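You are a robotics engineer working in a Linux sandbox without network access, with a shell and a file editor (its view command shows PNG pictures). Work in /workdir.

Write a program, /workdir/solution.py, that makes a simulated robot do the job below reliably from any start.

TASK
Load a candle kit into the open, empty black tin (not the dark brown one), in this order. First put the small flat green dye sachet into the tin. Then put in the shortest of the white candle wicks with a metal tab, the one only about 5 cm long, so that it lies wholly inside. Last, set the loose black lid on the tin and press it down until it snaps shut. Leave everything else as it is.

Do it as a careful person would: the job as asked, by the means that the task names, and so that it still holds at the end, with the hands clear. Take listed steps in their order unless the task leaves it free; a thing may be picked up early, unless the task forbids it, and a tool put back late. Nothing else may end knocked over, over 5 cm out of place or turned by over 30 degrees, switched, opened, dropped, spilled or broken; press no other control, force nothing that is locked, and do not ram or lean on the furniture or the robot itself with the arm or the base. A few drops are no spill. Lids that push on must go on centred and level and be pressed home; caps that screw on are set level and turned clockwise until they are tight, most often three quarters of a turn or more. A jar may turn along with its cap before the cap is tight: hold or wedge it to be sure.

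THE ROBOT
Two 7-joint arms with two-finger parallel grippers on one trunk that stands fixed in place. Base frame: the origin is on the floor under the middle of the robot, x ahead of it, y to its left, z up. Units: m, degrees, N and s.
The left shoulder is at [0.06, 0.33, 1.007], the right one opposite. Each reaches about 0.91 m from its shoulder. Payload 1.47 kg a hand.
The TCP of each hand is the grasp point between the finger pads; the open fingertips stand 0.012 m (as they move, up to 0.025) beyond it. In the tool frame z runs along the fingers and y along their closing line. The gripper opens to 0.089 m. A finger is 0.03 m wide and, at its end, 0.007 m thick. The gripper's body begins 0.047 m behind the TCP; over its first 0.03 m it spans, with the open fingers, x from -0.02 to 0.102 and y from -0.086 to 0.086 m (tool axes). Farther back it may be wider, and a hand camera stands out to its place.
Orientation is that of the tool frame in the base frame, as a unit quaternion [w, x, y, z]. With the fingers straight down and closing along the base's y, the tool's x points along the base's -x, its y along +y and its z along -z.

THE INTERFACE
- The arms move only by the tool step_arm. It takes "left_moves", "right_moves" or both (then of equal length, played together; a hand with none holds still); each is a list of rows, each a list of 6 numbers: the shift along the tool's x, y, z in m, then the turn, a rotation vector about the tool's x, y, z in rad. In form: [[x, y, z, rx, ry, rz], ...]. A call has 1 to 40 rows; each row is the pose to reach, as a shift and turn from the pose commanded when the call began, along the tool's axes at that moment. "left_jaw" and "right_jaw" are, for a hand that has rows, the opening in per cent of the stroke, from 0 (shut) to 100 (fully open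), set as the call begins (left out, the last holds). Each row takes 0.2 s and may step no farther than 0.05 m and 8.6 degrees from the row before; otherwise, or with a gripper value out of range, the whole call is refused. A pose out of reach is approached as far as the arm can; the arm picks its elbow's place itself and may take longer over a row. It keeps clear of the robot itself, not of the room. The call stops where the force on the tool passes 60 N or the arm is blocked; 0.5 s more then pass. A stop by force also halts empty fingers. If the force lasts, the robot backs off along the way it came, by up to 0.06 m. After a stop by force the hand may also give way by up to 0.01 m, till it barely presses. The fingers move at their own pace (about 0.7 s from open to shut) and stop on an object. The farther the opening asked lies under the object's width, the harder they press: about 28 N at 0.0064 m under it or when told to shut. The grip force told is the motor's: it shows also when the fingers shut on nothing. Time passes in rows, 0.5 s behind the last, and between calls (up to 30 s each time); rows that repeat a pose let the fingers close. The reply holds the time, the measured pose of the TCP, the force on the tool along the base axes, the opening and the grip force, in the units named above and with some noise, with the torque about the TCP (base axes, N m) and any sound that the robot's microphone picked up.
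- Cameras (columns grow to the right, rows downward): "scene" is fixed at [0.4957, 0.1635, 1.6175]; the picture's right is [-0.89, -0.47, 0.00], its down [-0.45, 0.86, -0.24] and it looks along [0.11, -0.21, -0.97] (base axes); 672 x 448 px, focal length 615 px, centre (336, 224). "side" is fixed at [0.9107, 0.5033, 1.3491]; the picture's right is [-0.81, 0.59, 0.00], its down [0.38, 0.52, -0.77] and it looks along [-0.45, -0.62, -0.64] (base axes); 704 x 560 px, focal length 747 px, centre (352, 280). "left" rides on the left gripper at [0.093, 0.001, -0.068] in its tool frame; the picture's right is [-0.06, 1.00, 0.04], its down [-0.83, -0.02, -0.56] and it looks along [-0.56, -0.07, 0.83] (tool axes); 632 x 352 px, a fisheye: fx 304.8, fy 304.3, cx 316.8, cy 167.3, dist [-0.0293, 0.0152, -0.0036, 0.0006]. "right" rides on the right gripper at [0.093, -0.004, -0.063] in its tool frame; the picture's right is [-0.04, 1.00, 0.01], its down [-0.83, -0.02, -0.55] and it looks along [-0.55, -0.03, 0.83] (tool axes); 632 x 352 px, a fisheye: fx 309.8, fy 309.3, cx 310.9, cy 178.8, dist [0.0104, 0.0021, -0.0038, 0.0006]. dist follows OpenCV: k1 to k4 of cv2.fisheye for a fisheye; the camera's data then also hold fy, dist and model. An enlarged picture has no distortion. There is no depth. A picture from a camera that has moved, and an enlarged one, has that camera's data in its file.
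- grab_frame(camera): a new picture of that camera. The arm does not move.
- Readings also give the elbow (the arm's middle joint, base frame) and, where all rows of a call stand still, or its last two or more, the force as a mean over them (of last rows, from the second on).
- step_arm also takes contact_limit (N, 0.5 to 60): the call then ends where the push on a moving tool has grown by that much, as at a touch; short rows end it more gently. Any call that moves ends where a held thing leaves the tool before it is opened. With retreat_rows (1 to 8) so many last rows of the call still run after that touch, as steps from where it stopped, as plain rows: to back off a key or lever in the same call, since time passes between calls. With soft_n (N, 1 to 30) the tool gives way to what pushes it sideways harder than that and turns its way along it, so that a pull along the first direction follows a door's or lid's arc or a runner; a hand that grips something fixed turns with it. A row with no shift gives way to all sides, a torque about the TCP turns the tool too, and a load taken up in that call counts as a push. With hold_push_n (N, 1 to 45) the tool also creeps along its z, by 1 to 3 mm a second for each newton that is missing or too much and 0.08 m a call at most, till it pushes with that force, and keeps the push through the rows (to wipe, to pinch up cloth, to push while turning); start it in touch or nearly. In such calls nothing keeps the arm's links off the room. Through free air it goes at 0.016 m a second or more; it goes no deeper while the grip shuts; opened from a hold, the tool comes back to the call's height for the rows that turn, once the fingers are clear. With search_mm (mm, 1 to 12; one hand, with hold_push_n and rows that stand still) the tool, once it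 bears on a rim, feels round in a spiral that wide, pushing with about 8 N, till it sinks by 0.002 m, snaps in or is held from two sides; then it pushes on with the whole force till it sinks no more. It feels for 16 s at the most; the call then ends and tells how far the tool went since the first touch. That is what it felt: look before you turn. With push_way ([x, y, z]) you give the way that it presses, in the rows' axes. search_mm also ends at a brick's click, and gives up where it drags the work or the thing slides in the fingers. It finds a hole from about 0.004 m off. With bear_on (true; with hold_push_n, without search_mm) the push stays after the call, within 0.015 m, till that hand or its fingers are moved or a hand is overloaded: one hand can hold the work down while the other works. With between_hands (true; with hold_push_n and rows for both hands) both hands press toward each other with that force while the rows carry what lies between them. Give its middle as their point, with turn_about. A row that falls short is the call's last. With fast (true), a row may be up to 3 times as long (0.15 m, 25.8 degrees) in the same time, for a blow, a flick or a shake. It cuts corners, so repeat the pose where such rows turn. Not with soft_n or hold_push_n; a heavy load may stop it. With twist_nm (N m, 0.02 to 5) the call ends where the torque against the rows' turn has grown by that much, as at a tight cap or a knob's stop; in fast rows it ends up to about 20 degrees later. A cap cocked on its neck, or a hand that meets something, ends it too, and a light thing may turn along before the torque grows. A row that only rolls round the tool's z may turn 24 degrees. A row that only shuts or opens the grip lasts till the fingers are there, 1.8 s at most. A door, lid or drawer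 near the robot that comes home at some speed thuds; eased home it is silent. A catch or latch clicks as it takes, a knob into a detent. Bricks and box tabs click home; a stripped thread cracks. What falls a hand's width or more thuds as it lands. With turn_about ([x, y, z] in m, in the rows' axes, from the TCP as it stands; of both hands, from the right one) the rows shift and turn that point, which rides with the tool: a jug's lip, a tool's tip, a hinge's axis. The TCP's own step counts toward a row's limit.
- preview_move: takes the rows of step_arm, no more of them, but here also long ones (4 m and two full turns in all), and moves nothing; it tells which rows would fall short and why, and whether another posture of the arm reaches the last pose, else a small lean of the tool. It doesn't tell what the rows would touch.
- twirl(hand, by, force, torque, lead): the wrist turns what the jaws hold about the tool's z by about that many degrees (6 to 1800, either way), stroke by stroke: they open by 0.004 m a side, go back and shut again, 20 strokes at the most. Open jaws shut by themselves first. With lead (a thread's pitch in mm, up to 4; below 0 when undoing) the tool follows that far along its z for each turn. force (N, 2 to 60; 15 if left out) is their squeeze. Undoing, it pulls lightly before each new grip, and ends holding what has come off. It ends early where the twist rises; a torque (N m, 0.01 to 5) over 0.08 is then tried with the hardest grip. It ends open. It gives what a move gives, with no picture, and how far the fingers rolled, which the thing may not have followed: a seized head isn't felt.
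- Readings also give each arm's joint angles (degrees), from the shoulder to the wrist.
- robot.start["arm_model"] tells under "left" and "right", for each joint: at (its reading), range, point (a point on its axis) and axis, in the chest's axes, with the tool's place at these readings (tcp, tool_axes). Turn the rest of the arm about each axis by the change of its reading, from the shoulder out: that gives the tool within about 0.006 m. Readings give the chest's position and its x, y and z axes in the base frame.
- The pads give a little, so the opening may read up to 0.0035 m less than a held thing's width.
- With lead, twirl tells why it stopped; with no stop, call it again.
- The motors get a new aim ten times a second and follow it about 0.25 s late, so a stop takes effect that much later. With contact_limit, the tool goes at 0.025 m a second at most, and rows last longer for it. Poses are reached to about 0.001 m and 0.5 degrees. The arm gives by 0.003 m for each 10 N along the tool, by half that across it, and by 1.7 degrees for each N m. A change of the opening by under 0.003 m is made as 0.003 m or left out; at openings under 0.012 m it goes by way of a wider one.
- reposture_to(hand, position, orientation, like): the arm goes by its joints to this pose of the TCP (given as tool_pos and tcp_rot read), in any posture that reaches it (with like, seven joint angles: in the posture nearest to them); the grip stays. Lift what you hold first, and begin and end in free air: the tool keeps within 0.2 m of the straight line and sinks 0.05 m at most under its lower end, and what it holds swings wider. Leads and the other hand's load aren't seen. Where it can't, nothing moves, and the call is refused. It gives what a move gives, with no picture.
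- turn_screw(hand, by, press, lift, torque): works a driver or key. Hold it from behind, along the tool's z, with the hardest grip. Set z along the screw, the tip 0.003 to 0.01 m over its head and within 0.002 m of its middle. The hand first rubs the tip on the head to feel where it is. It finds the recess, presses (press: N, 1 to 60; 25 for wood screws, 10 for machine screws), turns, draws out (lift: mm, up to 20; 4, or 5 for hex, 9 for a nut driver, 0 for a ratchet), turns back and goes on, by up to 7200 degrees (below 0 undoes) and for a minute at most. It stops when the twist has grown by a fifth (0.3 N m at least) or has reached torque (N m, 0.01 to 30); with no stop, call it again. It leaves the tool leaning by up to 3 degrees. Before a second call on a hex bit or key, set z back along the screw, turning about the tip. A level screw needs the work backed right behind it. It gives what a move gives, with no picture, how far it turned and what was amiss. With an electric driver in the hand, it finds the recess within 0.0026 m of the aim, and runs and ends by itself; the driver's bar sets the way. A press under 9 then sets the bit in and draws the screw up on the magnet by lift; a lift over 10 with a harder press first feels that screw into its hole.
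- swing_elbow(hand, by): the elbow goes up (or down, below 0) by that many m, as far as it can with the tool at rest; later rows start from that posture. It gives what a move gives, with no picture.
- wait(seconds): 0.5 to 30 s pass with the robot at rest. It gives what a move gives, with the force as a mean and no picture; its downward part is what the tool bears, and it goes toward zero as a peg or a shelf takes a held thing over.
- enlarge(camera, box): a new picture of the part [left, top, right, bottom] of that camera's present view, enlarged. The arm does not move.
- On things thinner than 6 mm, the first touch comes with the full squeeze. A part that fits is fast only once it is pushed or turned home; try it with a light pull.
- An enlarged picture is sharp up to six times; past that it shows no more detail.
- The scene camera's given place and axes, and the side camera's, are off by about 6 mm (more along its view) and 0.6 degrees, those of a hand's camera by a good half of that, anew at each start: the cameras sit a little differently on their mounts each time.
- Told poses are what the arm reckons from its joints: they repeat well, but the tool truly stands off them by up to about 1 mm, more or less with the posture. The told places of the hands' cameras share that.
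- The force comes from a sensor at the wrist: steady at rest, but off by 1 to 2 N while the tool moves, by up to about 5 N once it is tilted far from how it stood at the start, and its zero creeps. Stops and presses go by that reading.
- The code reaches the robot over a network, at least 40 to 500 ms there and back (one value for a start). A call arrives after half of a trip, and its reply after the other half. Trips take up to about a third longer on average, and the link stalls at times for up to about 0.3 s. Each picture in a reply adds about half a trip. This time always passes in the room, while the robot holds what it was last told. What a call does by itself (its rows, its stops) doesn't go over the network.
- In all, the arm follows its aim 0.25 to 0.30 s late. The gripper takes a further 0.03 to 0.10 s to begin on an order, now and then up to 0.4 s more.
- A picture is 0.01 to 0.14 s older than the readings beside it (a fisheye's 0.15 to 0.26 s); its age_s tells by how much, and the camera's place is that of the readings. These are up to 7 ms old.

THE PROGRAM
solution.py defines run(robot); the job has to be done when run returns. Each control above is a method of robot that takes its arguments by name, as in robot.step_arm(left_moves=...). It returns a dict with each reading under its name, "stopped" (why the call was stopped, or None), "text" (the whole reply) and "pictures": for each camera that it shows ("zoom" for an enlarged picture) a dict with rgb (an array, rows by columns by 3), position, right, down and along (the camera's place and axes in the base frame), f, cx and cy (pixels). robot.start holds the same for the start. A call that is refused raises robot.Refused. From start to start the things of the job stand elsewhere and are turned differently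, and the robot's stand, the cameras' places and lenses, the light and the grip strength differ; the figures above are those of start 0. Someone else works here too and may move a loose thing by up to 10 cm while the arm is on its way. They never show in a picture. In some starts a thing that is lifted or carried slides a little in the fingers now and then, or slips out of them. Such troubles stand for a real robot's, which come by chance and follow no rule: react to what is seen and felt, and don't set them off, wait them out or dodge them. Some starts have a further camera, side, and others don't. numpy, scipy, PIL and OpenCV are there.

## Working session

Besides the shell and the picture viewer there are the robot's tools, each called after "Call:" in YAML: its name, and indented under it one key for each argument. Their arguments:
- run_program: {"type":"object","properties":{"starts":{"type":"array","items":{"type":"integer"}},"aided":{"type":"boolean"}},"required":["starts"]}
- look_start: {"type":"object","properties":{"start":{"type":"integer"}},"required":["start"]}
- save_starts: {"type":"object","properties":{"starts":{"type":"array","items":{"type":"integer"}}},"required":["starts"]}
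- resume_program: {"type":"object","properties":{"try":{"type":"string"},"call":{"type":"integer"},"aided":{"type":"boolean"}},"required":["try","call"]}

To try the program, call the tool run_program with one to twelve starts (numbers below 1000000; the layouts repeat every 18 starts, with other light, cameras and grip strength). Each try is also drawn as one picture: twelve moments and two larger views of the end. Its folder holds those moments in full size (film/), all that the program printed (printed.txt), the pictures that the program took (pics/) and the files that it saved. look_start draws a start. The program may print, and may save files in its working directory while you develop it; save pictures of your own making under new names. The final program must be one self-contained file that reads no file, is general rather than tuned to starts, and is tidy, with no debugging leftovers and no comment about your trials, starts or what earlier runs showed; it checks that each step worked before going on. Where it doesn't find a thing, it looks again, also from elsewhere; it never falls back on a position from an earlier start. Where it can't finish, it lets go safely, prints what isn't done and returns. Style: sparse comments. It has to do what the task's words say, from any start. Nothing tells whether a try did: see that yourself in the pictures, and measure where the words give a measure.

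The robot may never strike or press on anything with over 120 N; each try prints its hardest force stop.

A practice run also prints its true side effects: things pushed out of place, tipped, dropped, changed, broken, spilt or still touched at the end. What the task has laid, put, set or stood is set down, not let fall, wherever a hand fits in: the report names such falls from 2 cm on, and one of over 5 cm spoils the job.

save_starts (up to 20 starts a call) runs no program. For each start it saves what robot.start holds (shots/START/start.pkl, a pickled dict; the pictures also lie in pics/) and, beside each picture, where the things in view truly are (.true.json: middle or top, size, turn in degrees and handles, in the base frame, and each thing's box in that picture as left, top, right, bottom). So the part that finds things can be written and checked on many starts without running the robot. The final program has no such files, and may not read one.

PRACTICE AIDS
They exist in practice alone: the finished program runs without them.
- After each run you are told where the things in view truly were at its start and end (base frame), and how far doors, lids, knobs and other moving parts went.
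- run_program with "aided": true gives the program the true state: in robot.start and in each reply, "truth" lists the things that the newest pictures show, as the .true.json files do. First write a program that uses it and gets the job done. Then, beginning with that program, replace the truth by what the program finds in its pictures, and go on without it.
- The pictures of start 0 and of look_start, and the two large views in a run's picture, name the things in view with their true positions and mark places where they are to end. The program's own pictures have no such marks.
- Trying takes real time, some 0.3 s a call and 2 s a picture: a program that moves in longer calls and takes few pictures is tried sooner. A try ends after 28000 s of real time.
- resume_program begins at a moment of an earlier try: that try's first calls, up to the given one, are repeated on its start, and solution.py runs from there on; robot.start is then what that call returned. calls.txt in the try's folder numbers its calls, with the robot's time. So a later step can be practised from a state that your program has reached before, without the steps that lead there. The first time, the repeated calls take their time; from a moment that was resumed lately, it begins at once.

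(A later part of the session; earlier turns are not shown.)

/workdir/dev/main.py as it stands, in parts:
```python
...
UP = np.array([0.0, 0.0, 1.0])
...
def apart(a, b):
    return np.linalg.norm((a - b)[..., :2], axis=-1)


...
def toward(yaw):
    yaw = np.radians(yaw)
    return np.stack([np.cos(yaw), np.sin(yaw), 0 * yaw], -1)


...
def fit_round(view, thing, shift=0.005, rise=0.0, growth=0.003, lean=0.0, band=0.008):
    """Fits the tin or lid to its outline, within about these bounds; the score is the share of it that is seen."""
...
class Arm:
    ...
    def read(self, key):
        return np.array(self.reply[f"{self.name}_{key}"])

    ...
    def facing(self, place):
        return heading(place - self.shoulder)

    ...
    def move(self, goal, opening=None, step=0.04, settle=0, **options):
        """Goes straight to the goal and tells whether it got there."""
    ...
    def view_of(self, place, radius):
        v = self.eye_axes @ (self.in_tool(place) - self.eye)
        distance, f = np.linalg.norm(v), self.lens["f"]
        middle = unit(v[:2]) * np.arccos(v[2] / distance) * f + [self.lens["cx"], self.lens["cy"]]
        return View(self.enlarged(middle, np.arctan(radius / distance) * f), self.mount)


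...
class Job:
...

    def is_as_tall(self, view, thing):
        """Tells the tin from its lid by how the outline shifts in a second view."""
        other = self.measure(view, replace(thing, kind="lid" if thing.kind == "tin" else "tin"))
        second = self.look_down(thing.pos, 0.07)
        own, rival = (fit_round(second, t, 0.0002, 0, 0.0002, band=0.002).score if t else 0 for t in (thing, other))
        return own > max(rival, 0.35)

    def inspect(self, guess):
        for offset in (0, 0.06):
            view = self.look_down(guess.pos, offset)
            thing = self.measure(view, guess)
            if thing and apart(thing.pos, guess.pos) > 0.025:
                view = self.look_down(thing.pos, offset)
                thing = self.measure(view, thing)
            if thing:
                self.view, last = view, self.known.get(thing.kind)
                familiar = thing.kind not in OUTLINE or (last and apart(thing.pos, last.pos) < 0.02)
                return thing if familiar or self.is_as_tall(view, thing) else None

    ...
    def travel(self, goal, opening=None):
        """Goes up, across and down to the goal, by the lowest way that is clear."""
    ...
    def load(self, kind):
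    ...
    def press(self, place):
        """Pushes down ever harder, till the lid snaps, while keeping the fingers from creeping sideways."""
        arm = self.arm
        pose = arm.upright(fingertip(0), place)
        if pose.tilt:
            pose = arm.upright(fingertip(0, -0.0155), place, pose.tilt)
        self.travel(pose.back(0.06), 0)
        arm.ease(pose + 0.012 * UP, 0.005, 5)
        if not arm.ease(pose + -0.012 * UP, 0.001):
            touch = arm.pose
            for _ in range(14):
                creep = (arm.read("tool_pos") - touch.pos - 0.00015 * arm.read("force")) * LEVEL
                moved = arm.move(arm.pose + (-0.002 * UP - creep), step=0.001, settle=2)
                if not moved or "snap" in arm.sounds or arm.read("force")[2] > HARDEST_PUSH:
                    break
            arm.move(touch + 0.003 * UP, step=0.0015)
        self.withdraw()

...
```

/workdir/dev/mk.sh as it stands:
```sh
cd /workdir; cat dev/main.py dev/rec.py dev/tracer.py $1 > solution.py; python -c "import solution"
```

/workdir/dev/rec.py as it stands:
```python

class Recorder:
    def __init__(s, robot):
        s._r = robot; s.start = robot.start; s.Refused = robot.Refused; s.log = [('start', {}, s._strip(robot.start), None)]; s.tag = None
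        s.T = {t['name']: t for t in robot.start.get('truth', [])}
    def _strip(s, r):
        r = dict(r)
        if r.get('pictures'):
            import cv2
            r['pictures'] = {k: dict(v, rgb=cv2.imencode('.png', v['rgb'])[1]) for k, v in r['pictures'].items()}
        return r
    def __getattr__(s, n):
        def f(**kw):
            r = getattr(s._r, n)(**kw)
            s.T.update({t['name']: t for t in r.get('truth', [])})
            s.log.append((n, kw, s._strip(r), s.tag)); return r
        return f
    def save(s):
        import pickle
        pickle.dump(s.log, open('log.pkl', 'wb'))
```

```bash
cd /workdir; python - <<'E'
s=open('dev/main.py').read()
old=s[s.index("    def is_as_tall(self"):s.index("    def inspect(self")]
new='''    def is_as_tall(self, thing):
        """Tells the tin from its lid: taken for the other one, it seems to shift in a view from aside."""
        arm = self.arm
        self.travel(arm.pose + 0.08 * toward(arm.facing(thing.pos) + 100))
        again = fit_round(arm.view_of(thing.pos, 0.085), thing)
        return again.score > 0.35 and apart(again.pos, thing.pos) < 0.0035

'''
s=s.replace(old,new).replace("self.is_as_tall(view, thing)","self.is_as_tall(thing)")
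s=s.replace("""            for _ in range(14):
                creep""","""            for _ in range(25):
                creep""").replace("moved = arm.move(arm.pose + (-0.002 * UP - creep), step=0.001, settle=2)","moved = arm.move(arm.pose + (-0.0025 * UP - creep), step=0.001, settle=2)")
open('dev/main.py','w').write(s)
E
sh dev/mk.sh; ls shots | head -60 | tr '\n' ' '; python - <<'E'
import json,glob
for f in sorted(glob.glob('/workdir/shots/*/pics/*scene*.true.json'))[:2]:
    d=json.load(open(f))
    for t in (d if isinstance(d,list) else d.get('things',d)):
        if 'lid' in t['name'] or 'tin' in t['name']: print(t)
E
```

```text
0 1 10 11 12 13 14 15 16 17 18 19 2 20 21 22 23 24 25 26 27 28 29 3 30 31 32 33 34 35 4 5 6 7 8 9 {'name': 'black tin', 'centre': [0.584, 0.111, 0.738], 'size': [0.063, 0.063, 0.035], 'yaw': -15.0, 'tilt': 0, 'foot_top_z': [0.72, 0.755], 'box': [267, 292, 313, 339]}
{'name': 'black tin', 'centre': [0.618, 0.0, 0.722], 'size': [0.062, 0.062, 0.035], 'yaw': 108.0, 'tilt': 0, 'foot_top_z': [0.705, 0.739], 'box': [328, 191, 371, 234]}
```

Call:
run_program:
  starts: [54,57,58,59,60,61]

```text
start 54: the program ran to its end; ended at 482 s after 246 calls; force stops 0; side effects: none; picture: runs/017_start54/film.png
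truly, at the start (base frame, m): green dye sachet middle [0.754, 0.102, 0.721], turned -76.0 degrees; black tin middle [0.584, 0.111, 0.738], turned -15.0 degrees; very short tabbed candle wick middle [0.631, -0.064, 0.724], turned 131.0 degrees; dark blue rag middle [0.699, -0.179, 0.727], its own corners [[0.607, -0.13, 0.723], [0.651, -0.11, 0.724], [0.792, -0.174, 0.723], [0.764, -0.132, 0.723]], 55% lying open; black tin lid middle [0.79, -0.058, 0.726], turned -145.0 degrees; scale unit key middle [0.638, 0.307, 0.742], slid to -0.0 (shut 0.0, open 0.001); scale tare key middle [0.637, 0.327, 0.742], slid to -0.0 (shut 0.0, open 0.001); scale power key middle [0.637, 0.346, 0.742], slid to -0.0 (shut 0.0, open 0.001); waxy gold tin middle [0.854, -0.194, 0.74], turned -134.0 degrees; probe sheath middle [0.88, -0.114, 0.727], turned 102.0 degrees; white paper serviette middle [0.711, 0.222, 0.722], its own corners [[0.642, 0.245, 0.721], [0.649, 0.253, 0.721], [0.769, 0.266, 0.722], [0.76, 0.271, 0.721]], 53% lying open; thermometer unit key middle [0.875, -0.039, 0.734], slid to -0.0 (shut 0.0, open 0.001)
truly, at the end (base frame, m): green dye sachet middle [0.586, 0.107, 0.725], turned -116.0 degrees; black tin middle [0.587, 0.109, 0.738], turned -18.0 degrees; very short tabbed candle wick middle [0.586, 0.111, 0.728], turned 152.0 degrees; scale power key middle [0.637, 0.346, 0.742], slid to -0.0 (shut 0.0, open 0.001); scale tare key middle [0.637, 0.327, 0.742], slid to -0.0 (shut 0.0, open 0.001); scale unit key middle [0.638, 0.307, 0.742], slid to -0.0 (shut 0.0, open 0.001)
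truly, parts that move: scale unit key slides from 0 (shut) to 1 (open) mm: -0 at the start, -0 to -0 on the way, -0 at the end; scale tare key slides from 0 (shut) to 1 (open) mm: -0 at the start, -0 to -0 on the way, -0 at the end; scale power key slides from 0 (shut) to 1 (open) mm: -0 at the start, -0 to -0 on the way, -0 at the end; thermometer unit key slides from 0 (shut) to 1 (open) mm: -0 at the start, -0 to -0 on the way, -0 at the end; lighter button slides from 0 (shut) to 4 (open) mm: -0 at the start, -0 to -0 on the way, -0 at the end; thermometer power key slides from 0 (shut) to 1 (open) mm: -0 at the start, -0 to -0 on the way, -0 at the end
The sachet and the wick are in the tin, and its lid has snapped shut.
calls 247 picks 4 lineups 14 presses 1 tucks 0

start 57: the program ran to its end; ended at 202 s after 99 calls; force stops 0; side effects: none; picture: runs/017_start57/film.png
truly, at the start (base frame, m): green dye sachet middle [0.645, -0.024, 0.692], turned -54.0 degrees; black tin middle [0.565, -0.063, 0.708], turned 107.0 degrees; very short tabbed candle wick middle [0.559, 0.025, 0.694], turned 28.0 degrees; scale unit key middle [0.595, 0.299, 0.712], slid to -0.0 (shut 0.0, open 0.001); scale tare key middle [0.595, 0.318, 0.712], slid to -0.0 (shut 0.0, open 0.001); white paper serviette middle [0.674, 0.207, 0.693], its own corners [[0.606, 0.229, 0.691], [0.613, 0.236, 0.692], [0.73, 0.249, 0.692], [0.721, 0.254, 0.692]], 53% lying open; scale power key middle [0.596, 0.337, 0.712], slid to -0.0 (shut 0.0, open 0.001); dark blue rag middle [0.663, -0.182, 0.697], its own corners [[0.574, -0.135, 0.693], [0.616, -0.115, 0.694], [0.752, -0.177, 0.693], [0.725, -0.136, 0.693]], 55% lying open; white kitchen scale middle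 [0.669, 0.35, 0.707], turned -91.0 degrees; wick sticker middle [0.769, 0.192, 0.691], turned -136.0 degrees; wooden craft stick middle [0.815, 0.08, 0.745], turned -130.0 degrees; wooden craft stick middle [0.828, 0.155, 0.749], turned -141.0 degrees; wooden craft stick middle [0.837, 0.127, 0.747], turned 145.0 degrees; purple wax bowl middle [0.84, 0.109, 0.719], turned -18.0 degrees; wooden craft stick middle [0.861, 0.08, 0.748], turned -134.0 degrees; waxy gold tin middle [0.821, -0.195, 0.71], turned -92.0 degrees
truly, at the end (base frame, m): green dye sachet middle [0.565, -0.065, 0.696], turned -62.0 degrees; black tin middle [0.565, -0.063, 0.708], turned 107.0 degrees; very short tabbed candle wick middle [0.568, -0.065, 0.698], turned 24.0 degrees; scale power key middle [0.596, 0.337, 0.712], slid to -0.0 (shut 0.0, open 0.001); scale tare key middle [0.595, 0.318, 0.712], slid to -0.0 (shut 0.0, open 0.001); scale unit key middle [0.595, 0.299, 0.712], slid to -0.0 (shut 0.0, open 0.001); white kitchen scale middle [0.669, 0.35, 0.707], turned -91.0 degrees; crumpled tissue middle [0.632, 0.608, 0.703]; white paper serviette middle [0.674, 0.207, 0.693], its own corners [[0.606, 0.229, 0.691], [0.613, 0.236, 0.692], [0.73, 0.249, 0.692], [0.721, 0.254, 0.692]], 53% lying open
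truly, parts that move: scale unit key slides from 0 (shut) to 1 (open) mm: -0 at the start, -0 to -0 on the way, -0 at the end; scale tare key slides from 0 (shut) to 1 (open) mm: -0 at the start, -0 to -0 on the way, -0 at the end; scale power key slides from 0 (shut) to 1 (open) mm: -0 at the start, -0 to -0 on the way, -0 at the end; thermometer power key slides from 0 (shut) to 1 (open) mm: -0 at the start, -0 to -0 on the way, -0 at the end; thermometer unit key slides from 0 (shut) to 1 (open) mm: -0 at the start, -0 to -0 on the way, -0 at the end; lighter button slides from 0 (shut) to 4 (open) mm: -0 at the start, -0 to -0 on the way, -0 at the end
The sachet and the wick are in the tin, and its lid has snapped shut.
calls 100 picks 3 lineups 1 presses 1 tucks 0

start 58: the program ran to its end; ended at 251 s after 127 calls; force stops 0; side effects: none; picture: runs/017_start58/film.png
truly, at the start (base frame, m): green dye sachet middle [0.649, -0.047, 0.694], turned 17.0 degrees; black tin middle [0.611, 0.065, 0.709], turned -68.0 degrees; very short tabbed candle wick middle [0.632, -0.095, 0.696], turned -3.0 degrees; scale unit key middle [0.642, 0.248, 0.713], slid to -0.0 (shut 0.0, open 0.001); scale tare key middle [0.641, 0.267, 0.713], slid to -0.0 (shut 0.0, open 0.001); scale power key middle [0.64, 0.286, 0.713], slid to -0.0 (shut 0.0, open 0.001); dark blue rag middle [0.715, -0.218, 0.699], its own corners [[0.628, -0.169, 0.695], [0.67, -0.15, 0.696], [0.804, -0.215, 0.695], [0.778, -0.174, 0.695]], 55% lying open; white paper serviette middle [0.736, 0.166, 0.695], its own corners [[0.67, 0.19, 0.693], [0.677, 0.196, 0.693], [0.792, 0.207, 0.694], [0.784, 0.212, 0.694]], 53% lying open; white kitchen scale middle [0.712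, 0.303, 0.709], turned -88.0 degrees; wick sticker middle [0.822, 0.145, 0.693], turned -124.0 degrees; black tin lid middle [0.799, -0.105, 0.698], turned -143.0 degrees; waxy gold tin middle [0.868, -0.234, 0.712], turned -64.0 degrees; wooden craft stick middle [0.887, 0.111, 0.75], turned -143.0 degrees; wooden craft stick middle [0.872, 0.038, 0.747], turned -132.0 degrees; wooden craft stick middle [0.895, 0.084, 0.748], turned 144.0 degrees
truly, at the end (base frame, m): green dye sachet middle [0.613, 0.066, 0.697], turned -53.0 degrees; black tin middle [0.612, 0.066, 0.709], turned -68.0 degrees; very short tabbed candle wick middle [0.617, 0.065, 0.7], turned 34.0 degrees; scale power key middle [0.64, 0.286, 0.713], slid to -0.0 (shut 0.0, open 0.001); scale tare key middle [0.641, 0.267, 0.713], slid to -0.0 (shut 0.0, open 0.001); scale unit key middle [0.642, 0.248, 0.713], slid to -0.0 (shut 0.0, open 0.001); white kitchen scale middle [0.712, 0.303, 0.709], turned -88.0 degrees; crumpled tissue middle [0.705, 0.563, 0.704]
truly, parts that move: scale unit key slides from 0 (shut) to 1 (open) mm: -0 at the start, -0 to -0 on the way, -0 at the end; scale tare key slides from 0 (shut) to 1 (open) mm: -0 at the start, -0 to -0 on the way, -0 at the end; scale power key slides from 0 (shut) to 1 (open) mm: -0 at the start, -0 to -0 on the way, -0 at the end; thermometer power key slides from 0 (shut) to 1 (open) mm: -0 at the start, -0 to -0 on the way, -0 at the end; thermometer unit key slides from 0 (shut) to 1 (open) mm: -0 at the start, -0 to -0 on the way, -0 at the end; lighter button slides from 0 (shut) to 4 (open) mm: -0 at the start, -0 to -0 on the way, -0 at the end
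The sachet and the wick are in the tin, and its lid has snapped shut.
calls 128 picks 4 lineups 1 presses 1 tucks 0

start 59: the program ran to its end; ended at 308 s after 184 calls; force stops 0; side effects: none; picture: runs/017_start59/film.png
truly, at the start (base frame, m): 
truly, at the end (base frame, m): green dye sachet middle [0.579, -0.04, 0.681], turned -62.0 degrees; black tin middle [0.581, -0.04, 0.693], turned 41.0 degrees; very short tabbed candle wick middle [0.582, -0.038, 0.684], turned 139.0 degrees; dark blue rag middle [0.68, -0.267, 0.683], its own corners [[0.598, -0.21, 0.679], [0.641, -0.196, 0.68], [0.767, -0.272, 0.679], [0.745, -0.229, 0.679]], 55% lying open
truly, parts that move: scale unit key slides from 0 (shut) to 1 (open) mm: -0 at the start, -0 to -0 on the way, -0 at the end; scale tare key slides from 0 (shut) to 1 (open) mm: -0 at the start, -0 to -0 on the way, -0 at the end; thermometer power key slides from 0 (shut) to 1 (open) mm: -0 at the start, -0 to -0 on the way, -0 at the end; scale power key slides from 0 (shut) to 1 (open) mm: -0 at the start, -0 to -0 on the way, -0 at the end; thermometer unit key slides from 0 (shut) to 1 (open) mm: -0 at the start, -0 to -0 on the way, -0 at the end
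The sachet and the wick are in the tin, and its lid has snapped shut.
calls 185 picks 3 lineups 8 presses 1 tucks 0

start 60: the program ran to its end; ended at 261 s after 128 calls; force stops 0; side effects: tin black was pushed out of place; picture: runs/017_start60/film.png
truly, at the start (base frame, m): green dye sachet middle [0.532, 0.024, 0.68], turned 109.0 degrees; black tin middle [0.564, -0.059, 0.696], turned 28.0 degrees; very short tabbed candle wick middle [0.629, 0.009, 0.683], turned 0.0 degrees; scale unit key middle [0.621, 0.284, 0.7], slid to -0.0 (shut 0.0, open 0.001); scale tare key middle [0.626, 0.302, 0.7], slid to -0.0 (shut 0.0, open 0.001); scale power key middle [0.631, 0.32, 0.7], slid to -0.0 (shut 0.0, open 0.001); dark blue rag middle [0.63, -0.239, 0.686], its own corners [[0.55, -0.181, 0.682], [0.593, -0.168, 0.683], [0.718, -0.246, 0.682], [0.697, -0.203, 0.682]], 55% lying open; white paper serviette middle [0.69, 0.137, 0.681], its own corners [[0.628, 0.167, 0.68], [0.635, 0.173, 0.68], [0.751, 0.172, 0.681], [0.743, 0.177, 0.68]], 53% lying open; white kitchen scale middle [0.704, 0.313, 0.696], turned -107.0 degrees; black tin lid middle [0.729, -0.128, 0.685], turned -109.0 degrees; waxy gold tin middle [0.777, -0.271, 0.698], turned -131.0 degrees; wick sticker middle [0.768, 0.1, 0.68], turned -89.0 degrees; probe sheath middle [0.808, -0.2, 0.686], turned 88.0 degrees; wooden craft stick middle [0.834, 0.068, 0.736], turned -149.0 degrees; gold tin lid middle [0.87, -0.224, 0.716], turned -113.0 degrees; wooden craft stick middle [0.811, -0.004, 0.733], turned -138.0 degrees
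truly, at the end (base frame, m): green dye sachet middle [0.604, -0.037, 0.68], turned 156.0 degrees; black tin middle [0.651, -0.046, 0.696], turned 38.0 degrees; very short tabbed candle wick middle [0.629, 0.009, 0.683], turned 0.0 degrees; scale power key middle [0.631, 0.32, 0.7], slid to -0.0 (shut 0.0, open 0.001); scale tare key middle [0.626, 0.302, 0.7], slid to -0.0 (shut 0.0, open 0.001); scale unit key middle [0.621, 0.284, 0.7], slid to -0.0 (shut 0.0, open 0.001); dark blue rag middle [0.63, -0.239, 0.686], its own corners [[0.55, -0.181, 0.682], [0.593, -0.168, 0.683], [0.718, -0.246, 0.682], [0.697, -0.203, 0.682]], 55% lying open; white kitchen scale middle [0.704, 0.313, 0.696], turned -107.0 degrees; crumpled tissue middle [0.702, 0.532, 0.691]
truly, parts that move: scale unit key slides from 0 (shut) to 1 (open) mm: -0 at the start, -0 to -0 on the way, -0 at the end; scale tare key slides from 0 (shut) to 1 (open) mm: -0 at the start, -0 to -0 on the way, -0 at the end; scale power key slides from 0 (shut) to 1 (open) mm: -0 at the start, -0 to -0 on the way, -0 at the end; lighter button slides from 0 (shut) to 4 (open) mm: -0 at the start, -0 to -0 on the way, -0 at the end; thermometer power key slides from 0 (shut) to 1 (open) mm: -0 at the start, -0 to -0 on the way, -0 at the end; thermometer unit key slides from 0 (shut) to 1 (open) mm: -0 at the start, -0 to -0 on the way, -0 at the end
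Stopped, as the sachet would not go into the tin. Not done: put the dye sachet into the tin; put the short wick into the tin; shut the tin with its lid.
calls 129 picks 8 lineups 0 presses 0 tucks 0

start 61: the program ran to its end; ended at 230 s after 106 calls; force stops 0; side effects: none; picture: runs/017_start61/film.png
truly, at the start (base frame, m): green dye sachet middle [0.711, 0.171, 0.723], turned -12.0 degrees; black tin middle [0.615, 0.136, 0.739], turned 81.0 degrees; very short tabbed candle wick middle [0.595, 0.057, 0.725], turned 110.0 degrees; scale unit key middle [0.613, 0.377, 0.743], slid to -0.0 (shut 0.0, open 0.001); scale tare key middle [0.617, 0.396, 0.743], slid to -0.0 (shut 0.0, open 0.001); scale power key middle [0.622, 0.415, 0.743], slid to -0.0 (shut 0.0, open 0.001); white kitchen scale middle [0.699, 0.411, 0.739], turned -104.0 degrees; white paper serviette middle [0.72, 0.259, 0.724], its own corners [[0.65, 0.28, 0.722], [0.657, 0.287, 0.723], [0.777, 0.304, 0.723], [0.768, 0.309, 0.723]], 53% lying open; dark blue rag middle [0.719, -0.143, 0.729], its own corners [[0.626, -0.096, 0.724], [0.669, -0.075, 0.725], [0.811, -0.136, 0.724], [0.782, -0.094, 0.724]], 55% lying open
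truly, at the end (base frame, m): green dye sachet middle [0.618, 0.141, 0.727], turned 69.0 degrees; black tin middle [0.615, 0.137, 0.739], turned 81.0 degrees; very short tabbed candle wick middle [0.614, 0.14, 0.73], turned 156.0 degrees; scale unit key middle [0.613, 0.377, 0.743], slid to -0.0 (shut 0.0, open 0.001); scale tare key middle [0.617, 0.396, 0.743], slid to -0.0 (shut 0.0, open 0.001); scale power key middle [0.622, 0.415, 0.743], slid to -0.0 (shut 0.0, open 0.001); white kitchen scale middle [0.699, 0.411, 0.739], turned -104.0 degrees; black tin lid middle [0.615, 0.137, 0.753], turned 171.0 degrees
truly, parts that move: scale unit key slides from 0 (shut) to 1 (open) mm: -0 at the start, -0 to -0 on the way, -0 at the end; scale tare key slides from 0 (shut) to 1 (open) mm: -0 at the start, -0 to -0 on the way, -0 at the end; scale power key slides from 0 (shut) to 1 (open) mm: -0 at the start, -0 to -0 on the way, -0 at the end; thermometer unit key slides from 0 (shut) to 1 (open) mm: -0 at the start, -0 to -0 on the way, -0 at the end; lighter button slides from 0 (shut) to 4 (open) mm: -0 at the start, -0 to -0 on the way, -0 at the end; thermometer power key slides from 0 (shut) to 1 (open) mm: -0 at the start, -0 to -0 on the way, -0 at the end
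The sachet and the wick are in the tin, and its lid has snapped shut.
calls 107 picks 3 lineups 1 presses 1 tucks 0
```

```bash
cd /workdir; cut -c1-190 runs/017_start60/trace.txt | sed -n 8,125p
```

```text
 16  . r <[ 0.6675 -0.1162  0.9213] y25 t34> e[-0.1 -0.3  0.3] F[-0.5  0.7  0.5] w88.8/0.0  
 19  . r <[ 0.665  -0.0679  0.9399] y-45 t15> e[ 0.1 -0.2  0.1] F[-0.3  0.   0.1] w88.8/0.1  
 21  set_table  0.6783588607491675
 21 locate  tin
 21  inspect  <tin [ 0.5645 -0.0565  0.6784] d56.0 s2.69 y0>
 22   . r <[ 0.5186 -0.0772  0.8081] y28 t28> e[-0.1 -0.4  0.2] F[-0.2  0.1  0.8] w88.8/0.0  
 23   =fit  <tin [ 0.5635 -0.059   0.6784] d56.0 s1.00 y0> -> <tin [ 0.5632 -0.0593  0.6784] d60.6 s1.00 y0>
 23   is_as_tall  <tin [ 0.5632 -0.0593  0.6784] d60.6 s1.00 y0>
 24    . r <[ 0.4691 -0.0144  0.8081] y28 t28> e[ 0.3 -0.1  0.6] F[-0.4  0.2  0.3] w88.8/0.1  
 25    =fit  <tin [ 0.5632 -0.0593  0.6784] d60.6 s1.00 y0> -> <tin [ 0.5628 -0.0589  0.6784] d61.3 s0.97 y0>
 25   =is_as_tall  -> True
 25  =inspect  -> <tin [ 0.5632 -0.0593  0.6784] d60.6 s1.00 y0>
 25 =locate  -> <tin [ 0.5632 -0.0593  0.6784] d60.6 s1.00 y0>
 25 locate  sachet
 25  inspect  <sachet [0.5315 0.0251 0.6784] d32.3 s0.01 y109>
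 26   . r <[ 0.4892 -0.0022  0.8081] y37 t28> e[-0.4 -0.6 -0.2] F[-0.4  0.1  0.4] w88.8/0.1  
 27  =inspect  -> <sachet [0.531  0.024  0.6784] d31.2 s0.04 y109>
 27 =locate  -> <sachet [0.531  0.024  0.6784] d31.2 s0.04 y109>
 27 pick  <sachet [0.531  0.024  0.6784] d31.2 s0.04 y109> 0
 28  . r <[0.4916 0.0103 0.7977] y19 t25> e[-0.2  0.2  0.5] F[-0.5  0.1  0.4] w40.5/0.0  
 29  . r <[0.5315 0.0242 0.7161] y19 t25> e[ 0.1 -0.6  0.2] F[-0.5 -0.3  0.5] w40.5/0.0  
 29  pinch  <G <[0.5315 0.0242 0.7071] y19 t25> o40 c0.0> 0
 29   feel_table  <G <[0.5315 0.0242 0.7071] y19 t25> o40 c0.0>
 30    . r <[0.5315 0.0242 0.6931] y19 t25> e[ 0.3 -0.6 14.4] F[0.  0.1 0.3] w40.5/0.0  STOP d): the force on the tool changed by as mu
 30    set_table  0.6793349814290033
 30   =feel_table  -> True
 31   . r <[0.5315 0.0242 0.7055] y19 t25> e[0.1 0.  1.7] F[-1.5 -1.8  4.2] w40.5/0.4  
 32   . r <[0.5315 0.0242 0.7055] y19 t25> e[-0.   1.4  2.6] F[-1.1  0.4  5. ] w10.5/4.4  
 32  =pinch  -> True
 33  . r <[0.5315 0.0242 0.7161] y19 t25> e[-0.2 -0.1 -0.4] F[-0.4  0.2  0.4] w10.5/4.9  
 33 =pick  -> True
 33 place_sachet 
 33  carry_over_tin  <[ 0.5637 -0.059   0.7502] y28 t25>
 34   . r <[0.5315 0.0242 0.7502] y19 t25> e[-0.3  0.2 -0.5] F[-0.8  0.   0. ] w12.9/0.1  
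 35   . r <[ 0.5637 -0.059   0.7502] y28 t25> e[-24.7  62.4  -0. ] F[-0.2  0.1  0. ] w10.5/8.8  STOP ): the held thing left the tool; the comma
 35  =carry_over_tin  -> False
 35 =place_sachet  -> False
 35 put_back 
 36  . r <[0.5315 0.0242 0.7381] y19 t25> e[ 0.2 -0.1 -0.4] F[-0.4 -0.1  0.3] w10.5/8.0  
 37  . r <[0.5315 0.0242 0.7091] y19 t25> e[ 0.7  0.  -0.6] F[-0.3 -0.1  0.6] w10.5/8.5  
 38  . r <[0.5315 0.0242 0.7091] y19 t25> e[ 0.8  0.  -0.3] F[-0.5  0.   0.4] w40.5/0.1  
 39  . r <[0.5315 0.0242 0.7151] y19 t25> e[ 0.3 -0.1 -0.3] F[-0.2  0.   0.1] w40.5/0.0  
 40  . r <[0.5011 0.0136 0.784 ] y19 t25> e[-0.  -0.  -0.5] F[-0.2  0.5  0.1] w40.5/0.1  
 40 is_inside  sachet False
 40  locate  tin
 40   inspect  <tin [ 0.5632 -0.0593  0.6793] d60.6 s1.00 y0>
 41    . r <[0.5011 0.0136 0.809 ] y19 t25> e[ 0.4 -0.4  0.2] F[-0.3  0.   0.6] w88.8/0.0  
 42    . r <[ 0.5173 -0.0799  0.809 ] y28 t28> e[0.4 0.5 0.3] F[-0.3 -0.2  0.4] w88.8/0.1  
 43    =fit  <tin [ 0.6105 -0.041   0.6793] d53.0 s0.59 y0> -> <tin [ 0.6164 -0.0378  0.6793] d60.5 s0.76 y0>
 44    . r <[ 0.4645 -0.1083  0.809 ] y28 t28> e[-0.6  0.4 -0.1] F[-0.5 -0.1  0.5] w88.8/0.0  
 46   . r <[ 0.3943 -0.1467  0.9467] y28 t28> e[ 0.6  0.3 -0.4] F[-0.4 -0.1  0.1] w88.8/0.0  
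 48   inspect  <tin [ 0.7225 -0.1365  0.6793] d56.0 s1.00 y0>
 49    . r <[ 0.6733 -0.1471  0.809 ] y16 t28> e[0.6 0.3 0.3] F[-0.4  0.5  0.7] w88.8/0.0  
 50    =fit  <tin [ 0.728  -0.129   0.6793] d53.0 s0.99 y0> -> <tin [ 0.7281 -0.1289  0.6793] d56.2 s0.95 y0>
 50    is_as_tall  <tin [ 0.7281 -0.1289  0.6793] d56.2 s0.95 y0>
 51     . r <[ 0.6373 -0.0757  0.809 ] y16 t28> e[ 0.7  0.5 -0. ] F[-0.6  0.4  0.4] w88.8/0.1  
 52     =fit  <tin [ 0.7281 -0.1289  0.6793] d56.2 s0.95 y0> -> <tin [ 0.7245 -0.1222  0.6793] d56.3 s0.99 y0>
 52    =is_as_tall  -> False
 52   inspect  <tin [ 0.6145 -0.048   0.6793] d56.0 s0.96 y0>
 53    . r <[ 0.5681 -0.0675  0.809 ] y27 t28> e[1.  0.2 0.2] F[-0.6  0.   0.3] w88.8/0.1  
 54    =fit  <tin [ 0.618  -0.037   0.6793] d56.0 s0.99 y0> -> <tin [ 0.6174 -0.0375  0.6793] d60.4 s1.00 y0>
 54    is_as_tall  <tin [ 0.6174 -0.0375  0.6793] d60.4 s1.00 y0>
 55     . r <[ 0.5192 -0.0042  0.809 ] y27 t28> e[0.3 0.3 0.2] F[-0.3 -0.1  0.4] w88.8/0.0  
 56     =fit  <tin [ 0.6174 -0.0375  0.6793] d60.4 s1.00 y0> -> <tin [ 0.6165 -0.0367  0.6793] d60.9 s0.97 y0>
 56    =is_as_tall  -> True
 56   =inspect  -> <tin [ 0.6174 -0.0375  0.6793] d60.4 s1.00 y0>
 56  =locate  -> <tin [ 0.6174 -0.0375  0.6793] d60.4 s1.00 y0>
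 56 =is_inside  -> False
 56 locate  sachet
 56  inspect  <sachet [0.531  0.024  0.6793] d31.2 s0.04 y109>
 57   . r <[ 0.4887 -0.0033  0.809 ] y37 t28> e[ 0.5 -0.4  0.7] F[-0.3 -0.2  0.1] w88.8/0.0  
 58  =inspect  -> <sachet [0.531  0.0239 0.6793] d31.1 s0.04 y109>
 58 =locate  -> <sachet [0.531  0.0239 0.6793] d31.1 s0.04 y109>
 58 pick  <sachet [0.531  0.0239 0.6793] d31.1 s0.04 y109> 1
 59  . r <[0.4916 0.0101 0.7987] y19 t25> e[ 0.4 -0.4 -0.4] F[-0.4  0.   0.4] w40.5/0.2  
 60  . r <[0.5315 0.0241 0.7171] y19 t25> e[ 0.  -0.4  0.6] F[-0.2  0.5  0.6] w40.5/0.1  
 60  pinch  <G <[0.5315 0.0241 0.7081] y19 t25> o40 c0.0> 1
 60   feel_table  <G <[0.5315 0.0241 0.7081] y19 t25> o40 c0.0>
 61    . r <[0.5315 0.0241 0.6941] y19 t25> e[-0.1 -0.1 13.2] F[-0.3  0.2  0.9] w40.5/0.0  STOP d): the force on the tool changed by as mu
 61    set_table  0.6791326267432091
 61   =feel_table  -> True
 62   . r <[0.5315 0.0241 0.7046] y19 t25> e[-0.1  0.   2.7] F[-2.2 -1.3  6.1] w40.5/0.7  
 63   . r <[0.5315 0.0241 0.7046] y19 t25> e[1.5 0.1 5.1] F[-2.4 -2.1 10.3] w9.3/4.1  
 63  =pinch  -> True
 64  . r <[0.5315 0.0241 0.7159] y19 t25> e[-0.2 -0.2 -0.5] F[0.  0.1 0.7] w8.1/1.7  
 64 =pick  -> True
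 64 place_sachet 
 64  carry_over_tin  <[ 0.6179 -0.0373  0.7499] y28 t25>
 65   . r <[0.5315 0.0241 0.7499] y19 t25> e[-0.4 -0.7 -0.6] F[-0.3  0.2 -0.1] w8.1/1.0  
 66   . r <[ 0.6179 -0.0373  0.7499] y28 t25> e[ 0.6 -0.5  0.4] F[-0.7  0.1  1. ] w12.9/0.1  STOP d): the held thing left the tool; the comm
 66  =carry_over_tin  -> False
 66 =place_sachet  -> False
 66 put_back 
 67  . r <[0.5315 0.0241 0.7379] y19 t25> e[-0.2  0.2  0. ] F[-0.6  0.1  0.4] w12.9/0.0  
 68  . r <[0.5315 0.0241 0.7089] y19 t25> e[ 0.  -0.8 -0.7] F[0. 0. 1.] w12.9/0.0  
 69  . r <[0.5315 0.0241 0.7089] y19 t25> e[ 0.  -0.7 -0.7] F[0. 0. 1.] w39.9/0.0  
 70  . r <[0.5315 0.0241 0.7149] y19 t25> e[ 0.3  0.1 -0.8] F[-0.3  0.2  0.3] w39.9/0.0  
 71  . r <[0.5011 0.0135 0.7838] y19 t25> e[-0.2 -0.3 -0.5] F[-0.3 -0.2  0.5] w39.9/0.1  
 71 is_inside  sachet False
 71  locate  tin
 71   inspect  <tin [ 0.6174 -0.0375  0.6791] d60.4 s1.00 y0>
 72    . r <[0.5011 0.0135 0.8088] y19 t25> e[ 0.2  0.1 -0.4] F[-0.4  0.1  0.4] w88.8/0.0  
 73    . r <[ 0.5713 -0.0576  0.8088] y28 t28> e[-0.2 -0.1  0.2] F[-0.1  0.2  0.5] w88.8/0.1  
 74    =fit  <tin [ 0.642  -0.054   0.6791] d56.0 s1.00 y0> -> <tin [ 0.6426 -0.0546  0.6791] d60.7 s0.94 y0>
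 75    . r <[ 0.5957 -0.0728  0.8088] y25 t28> e[-0.4 -0.2 -0.1] F[-0.5 -0.4  0.6] w88.8/0.0  
 76    =fit  <tin [ 0.6425 -0.0545  0.6791] d56.0 s1.00 y0> -> <tin [ 0.643  -0.055   0.6791] d60.4 s0.99 y0>
 76    is_as_tall  <tin [ 0.643  -0.055   0.6791] d60.4 s0.99 y0>
 77     . r <[ 0.5496 -0.0075  0.8088] y25 t28> e[-0.1 -0.1 -0.5] F[-0.7 -0.1  0.4] w88.8/0.1  
 78     =fit  <tin [ 0.643  -0.055   0.6791] d60.4 s0.99 y0> -> <tin [ 0.6426 -0.0544  0.6791] d60.9 s0.97 y0>
 78    =is_as_tall  -> True
 78   =inspect  -> <tin [ 0.643  -0.055   0.6791] d60.4 s0.99 y0>
 78  =locate  -> <tin [ 0.643  -0.055   0.6791] d60.4 s0.99 y0>
 78 =is_inside  -> False
 78 locate  sachet
 78  inspect  <sachet [0.531  0.0239 0.6791] d31.1 s0.04 y109>
 79   . r <[ 0.4887 -0.0034  0.8088] y37 t28> e[ 0.2 -0.1 -0.4] F[-0.4  0.4  0.1] w88.8/0.0  
 81   . r <[ 0.4407 -0.0394  0.8088] y37 t28> e[-0.7  0.5 -0.7] F[-0.4  0.   0.7] w88.8/0.0  
 83  . r <[ 0.3771 -0.0879  0.9467] y37 t28> e[-1.2 -0.1 -0.3] F[-0.4  0.   0.3] w88.8/0.1  
```

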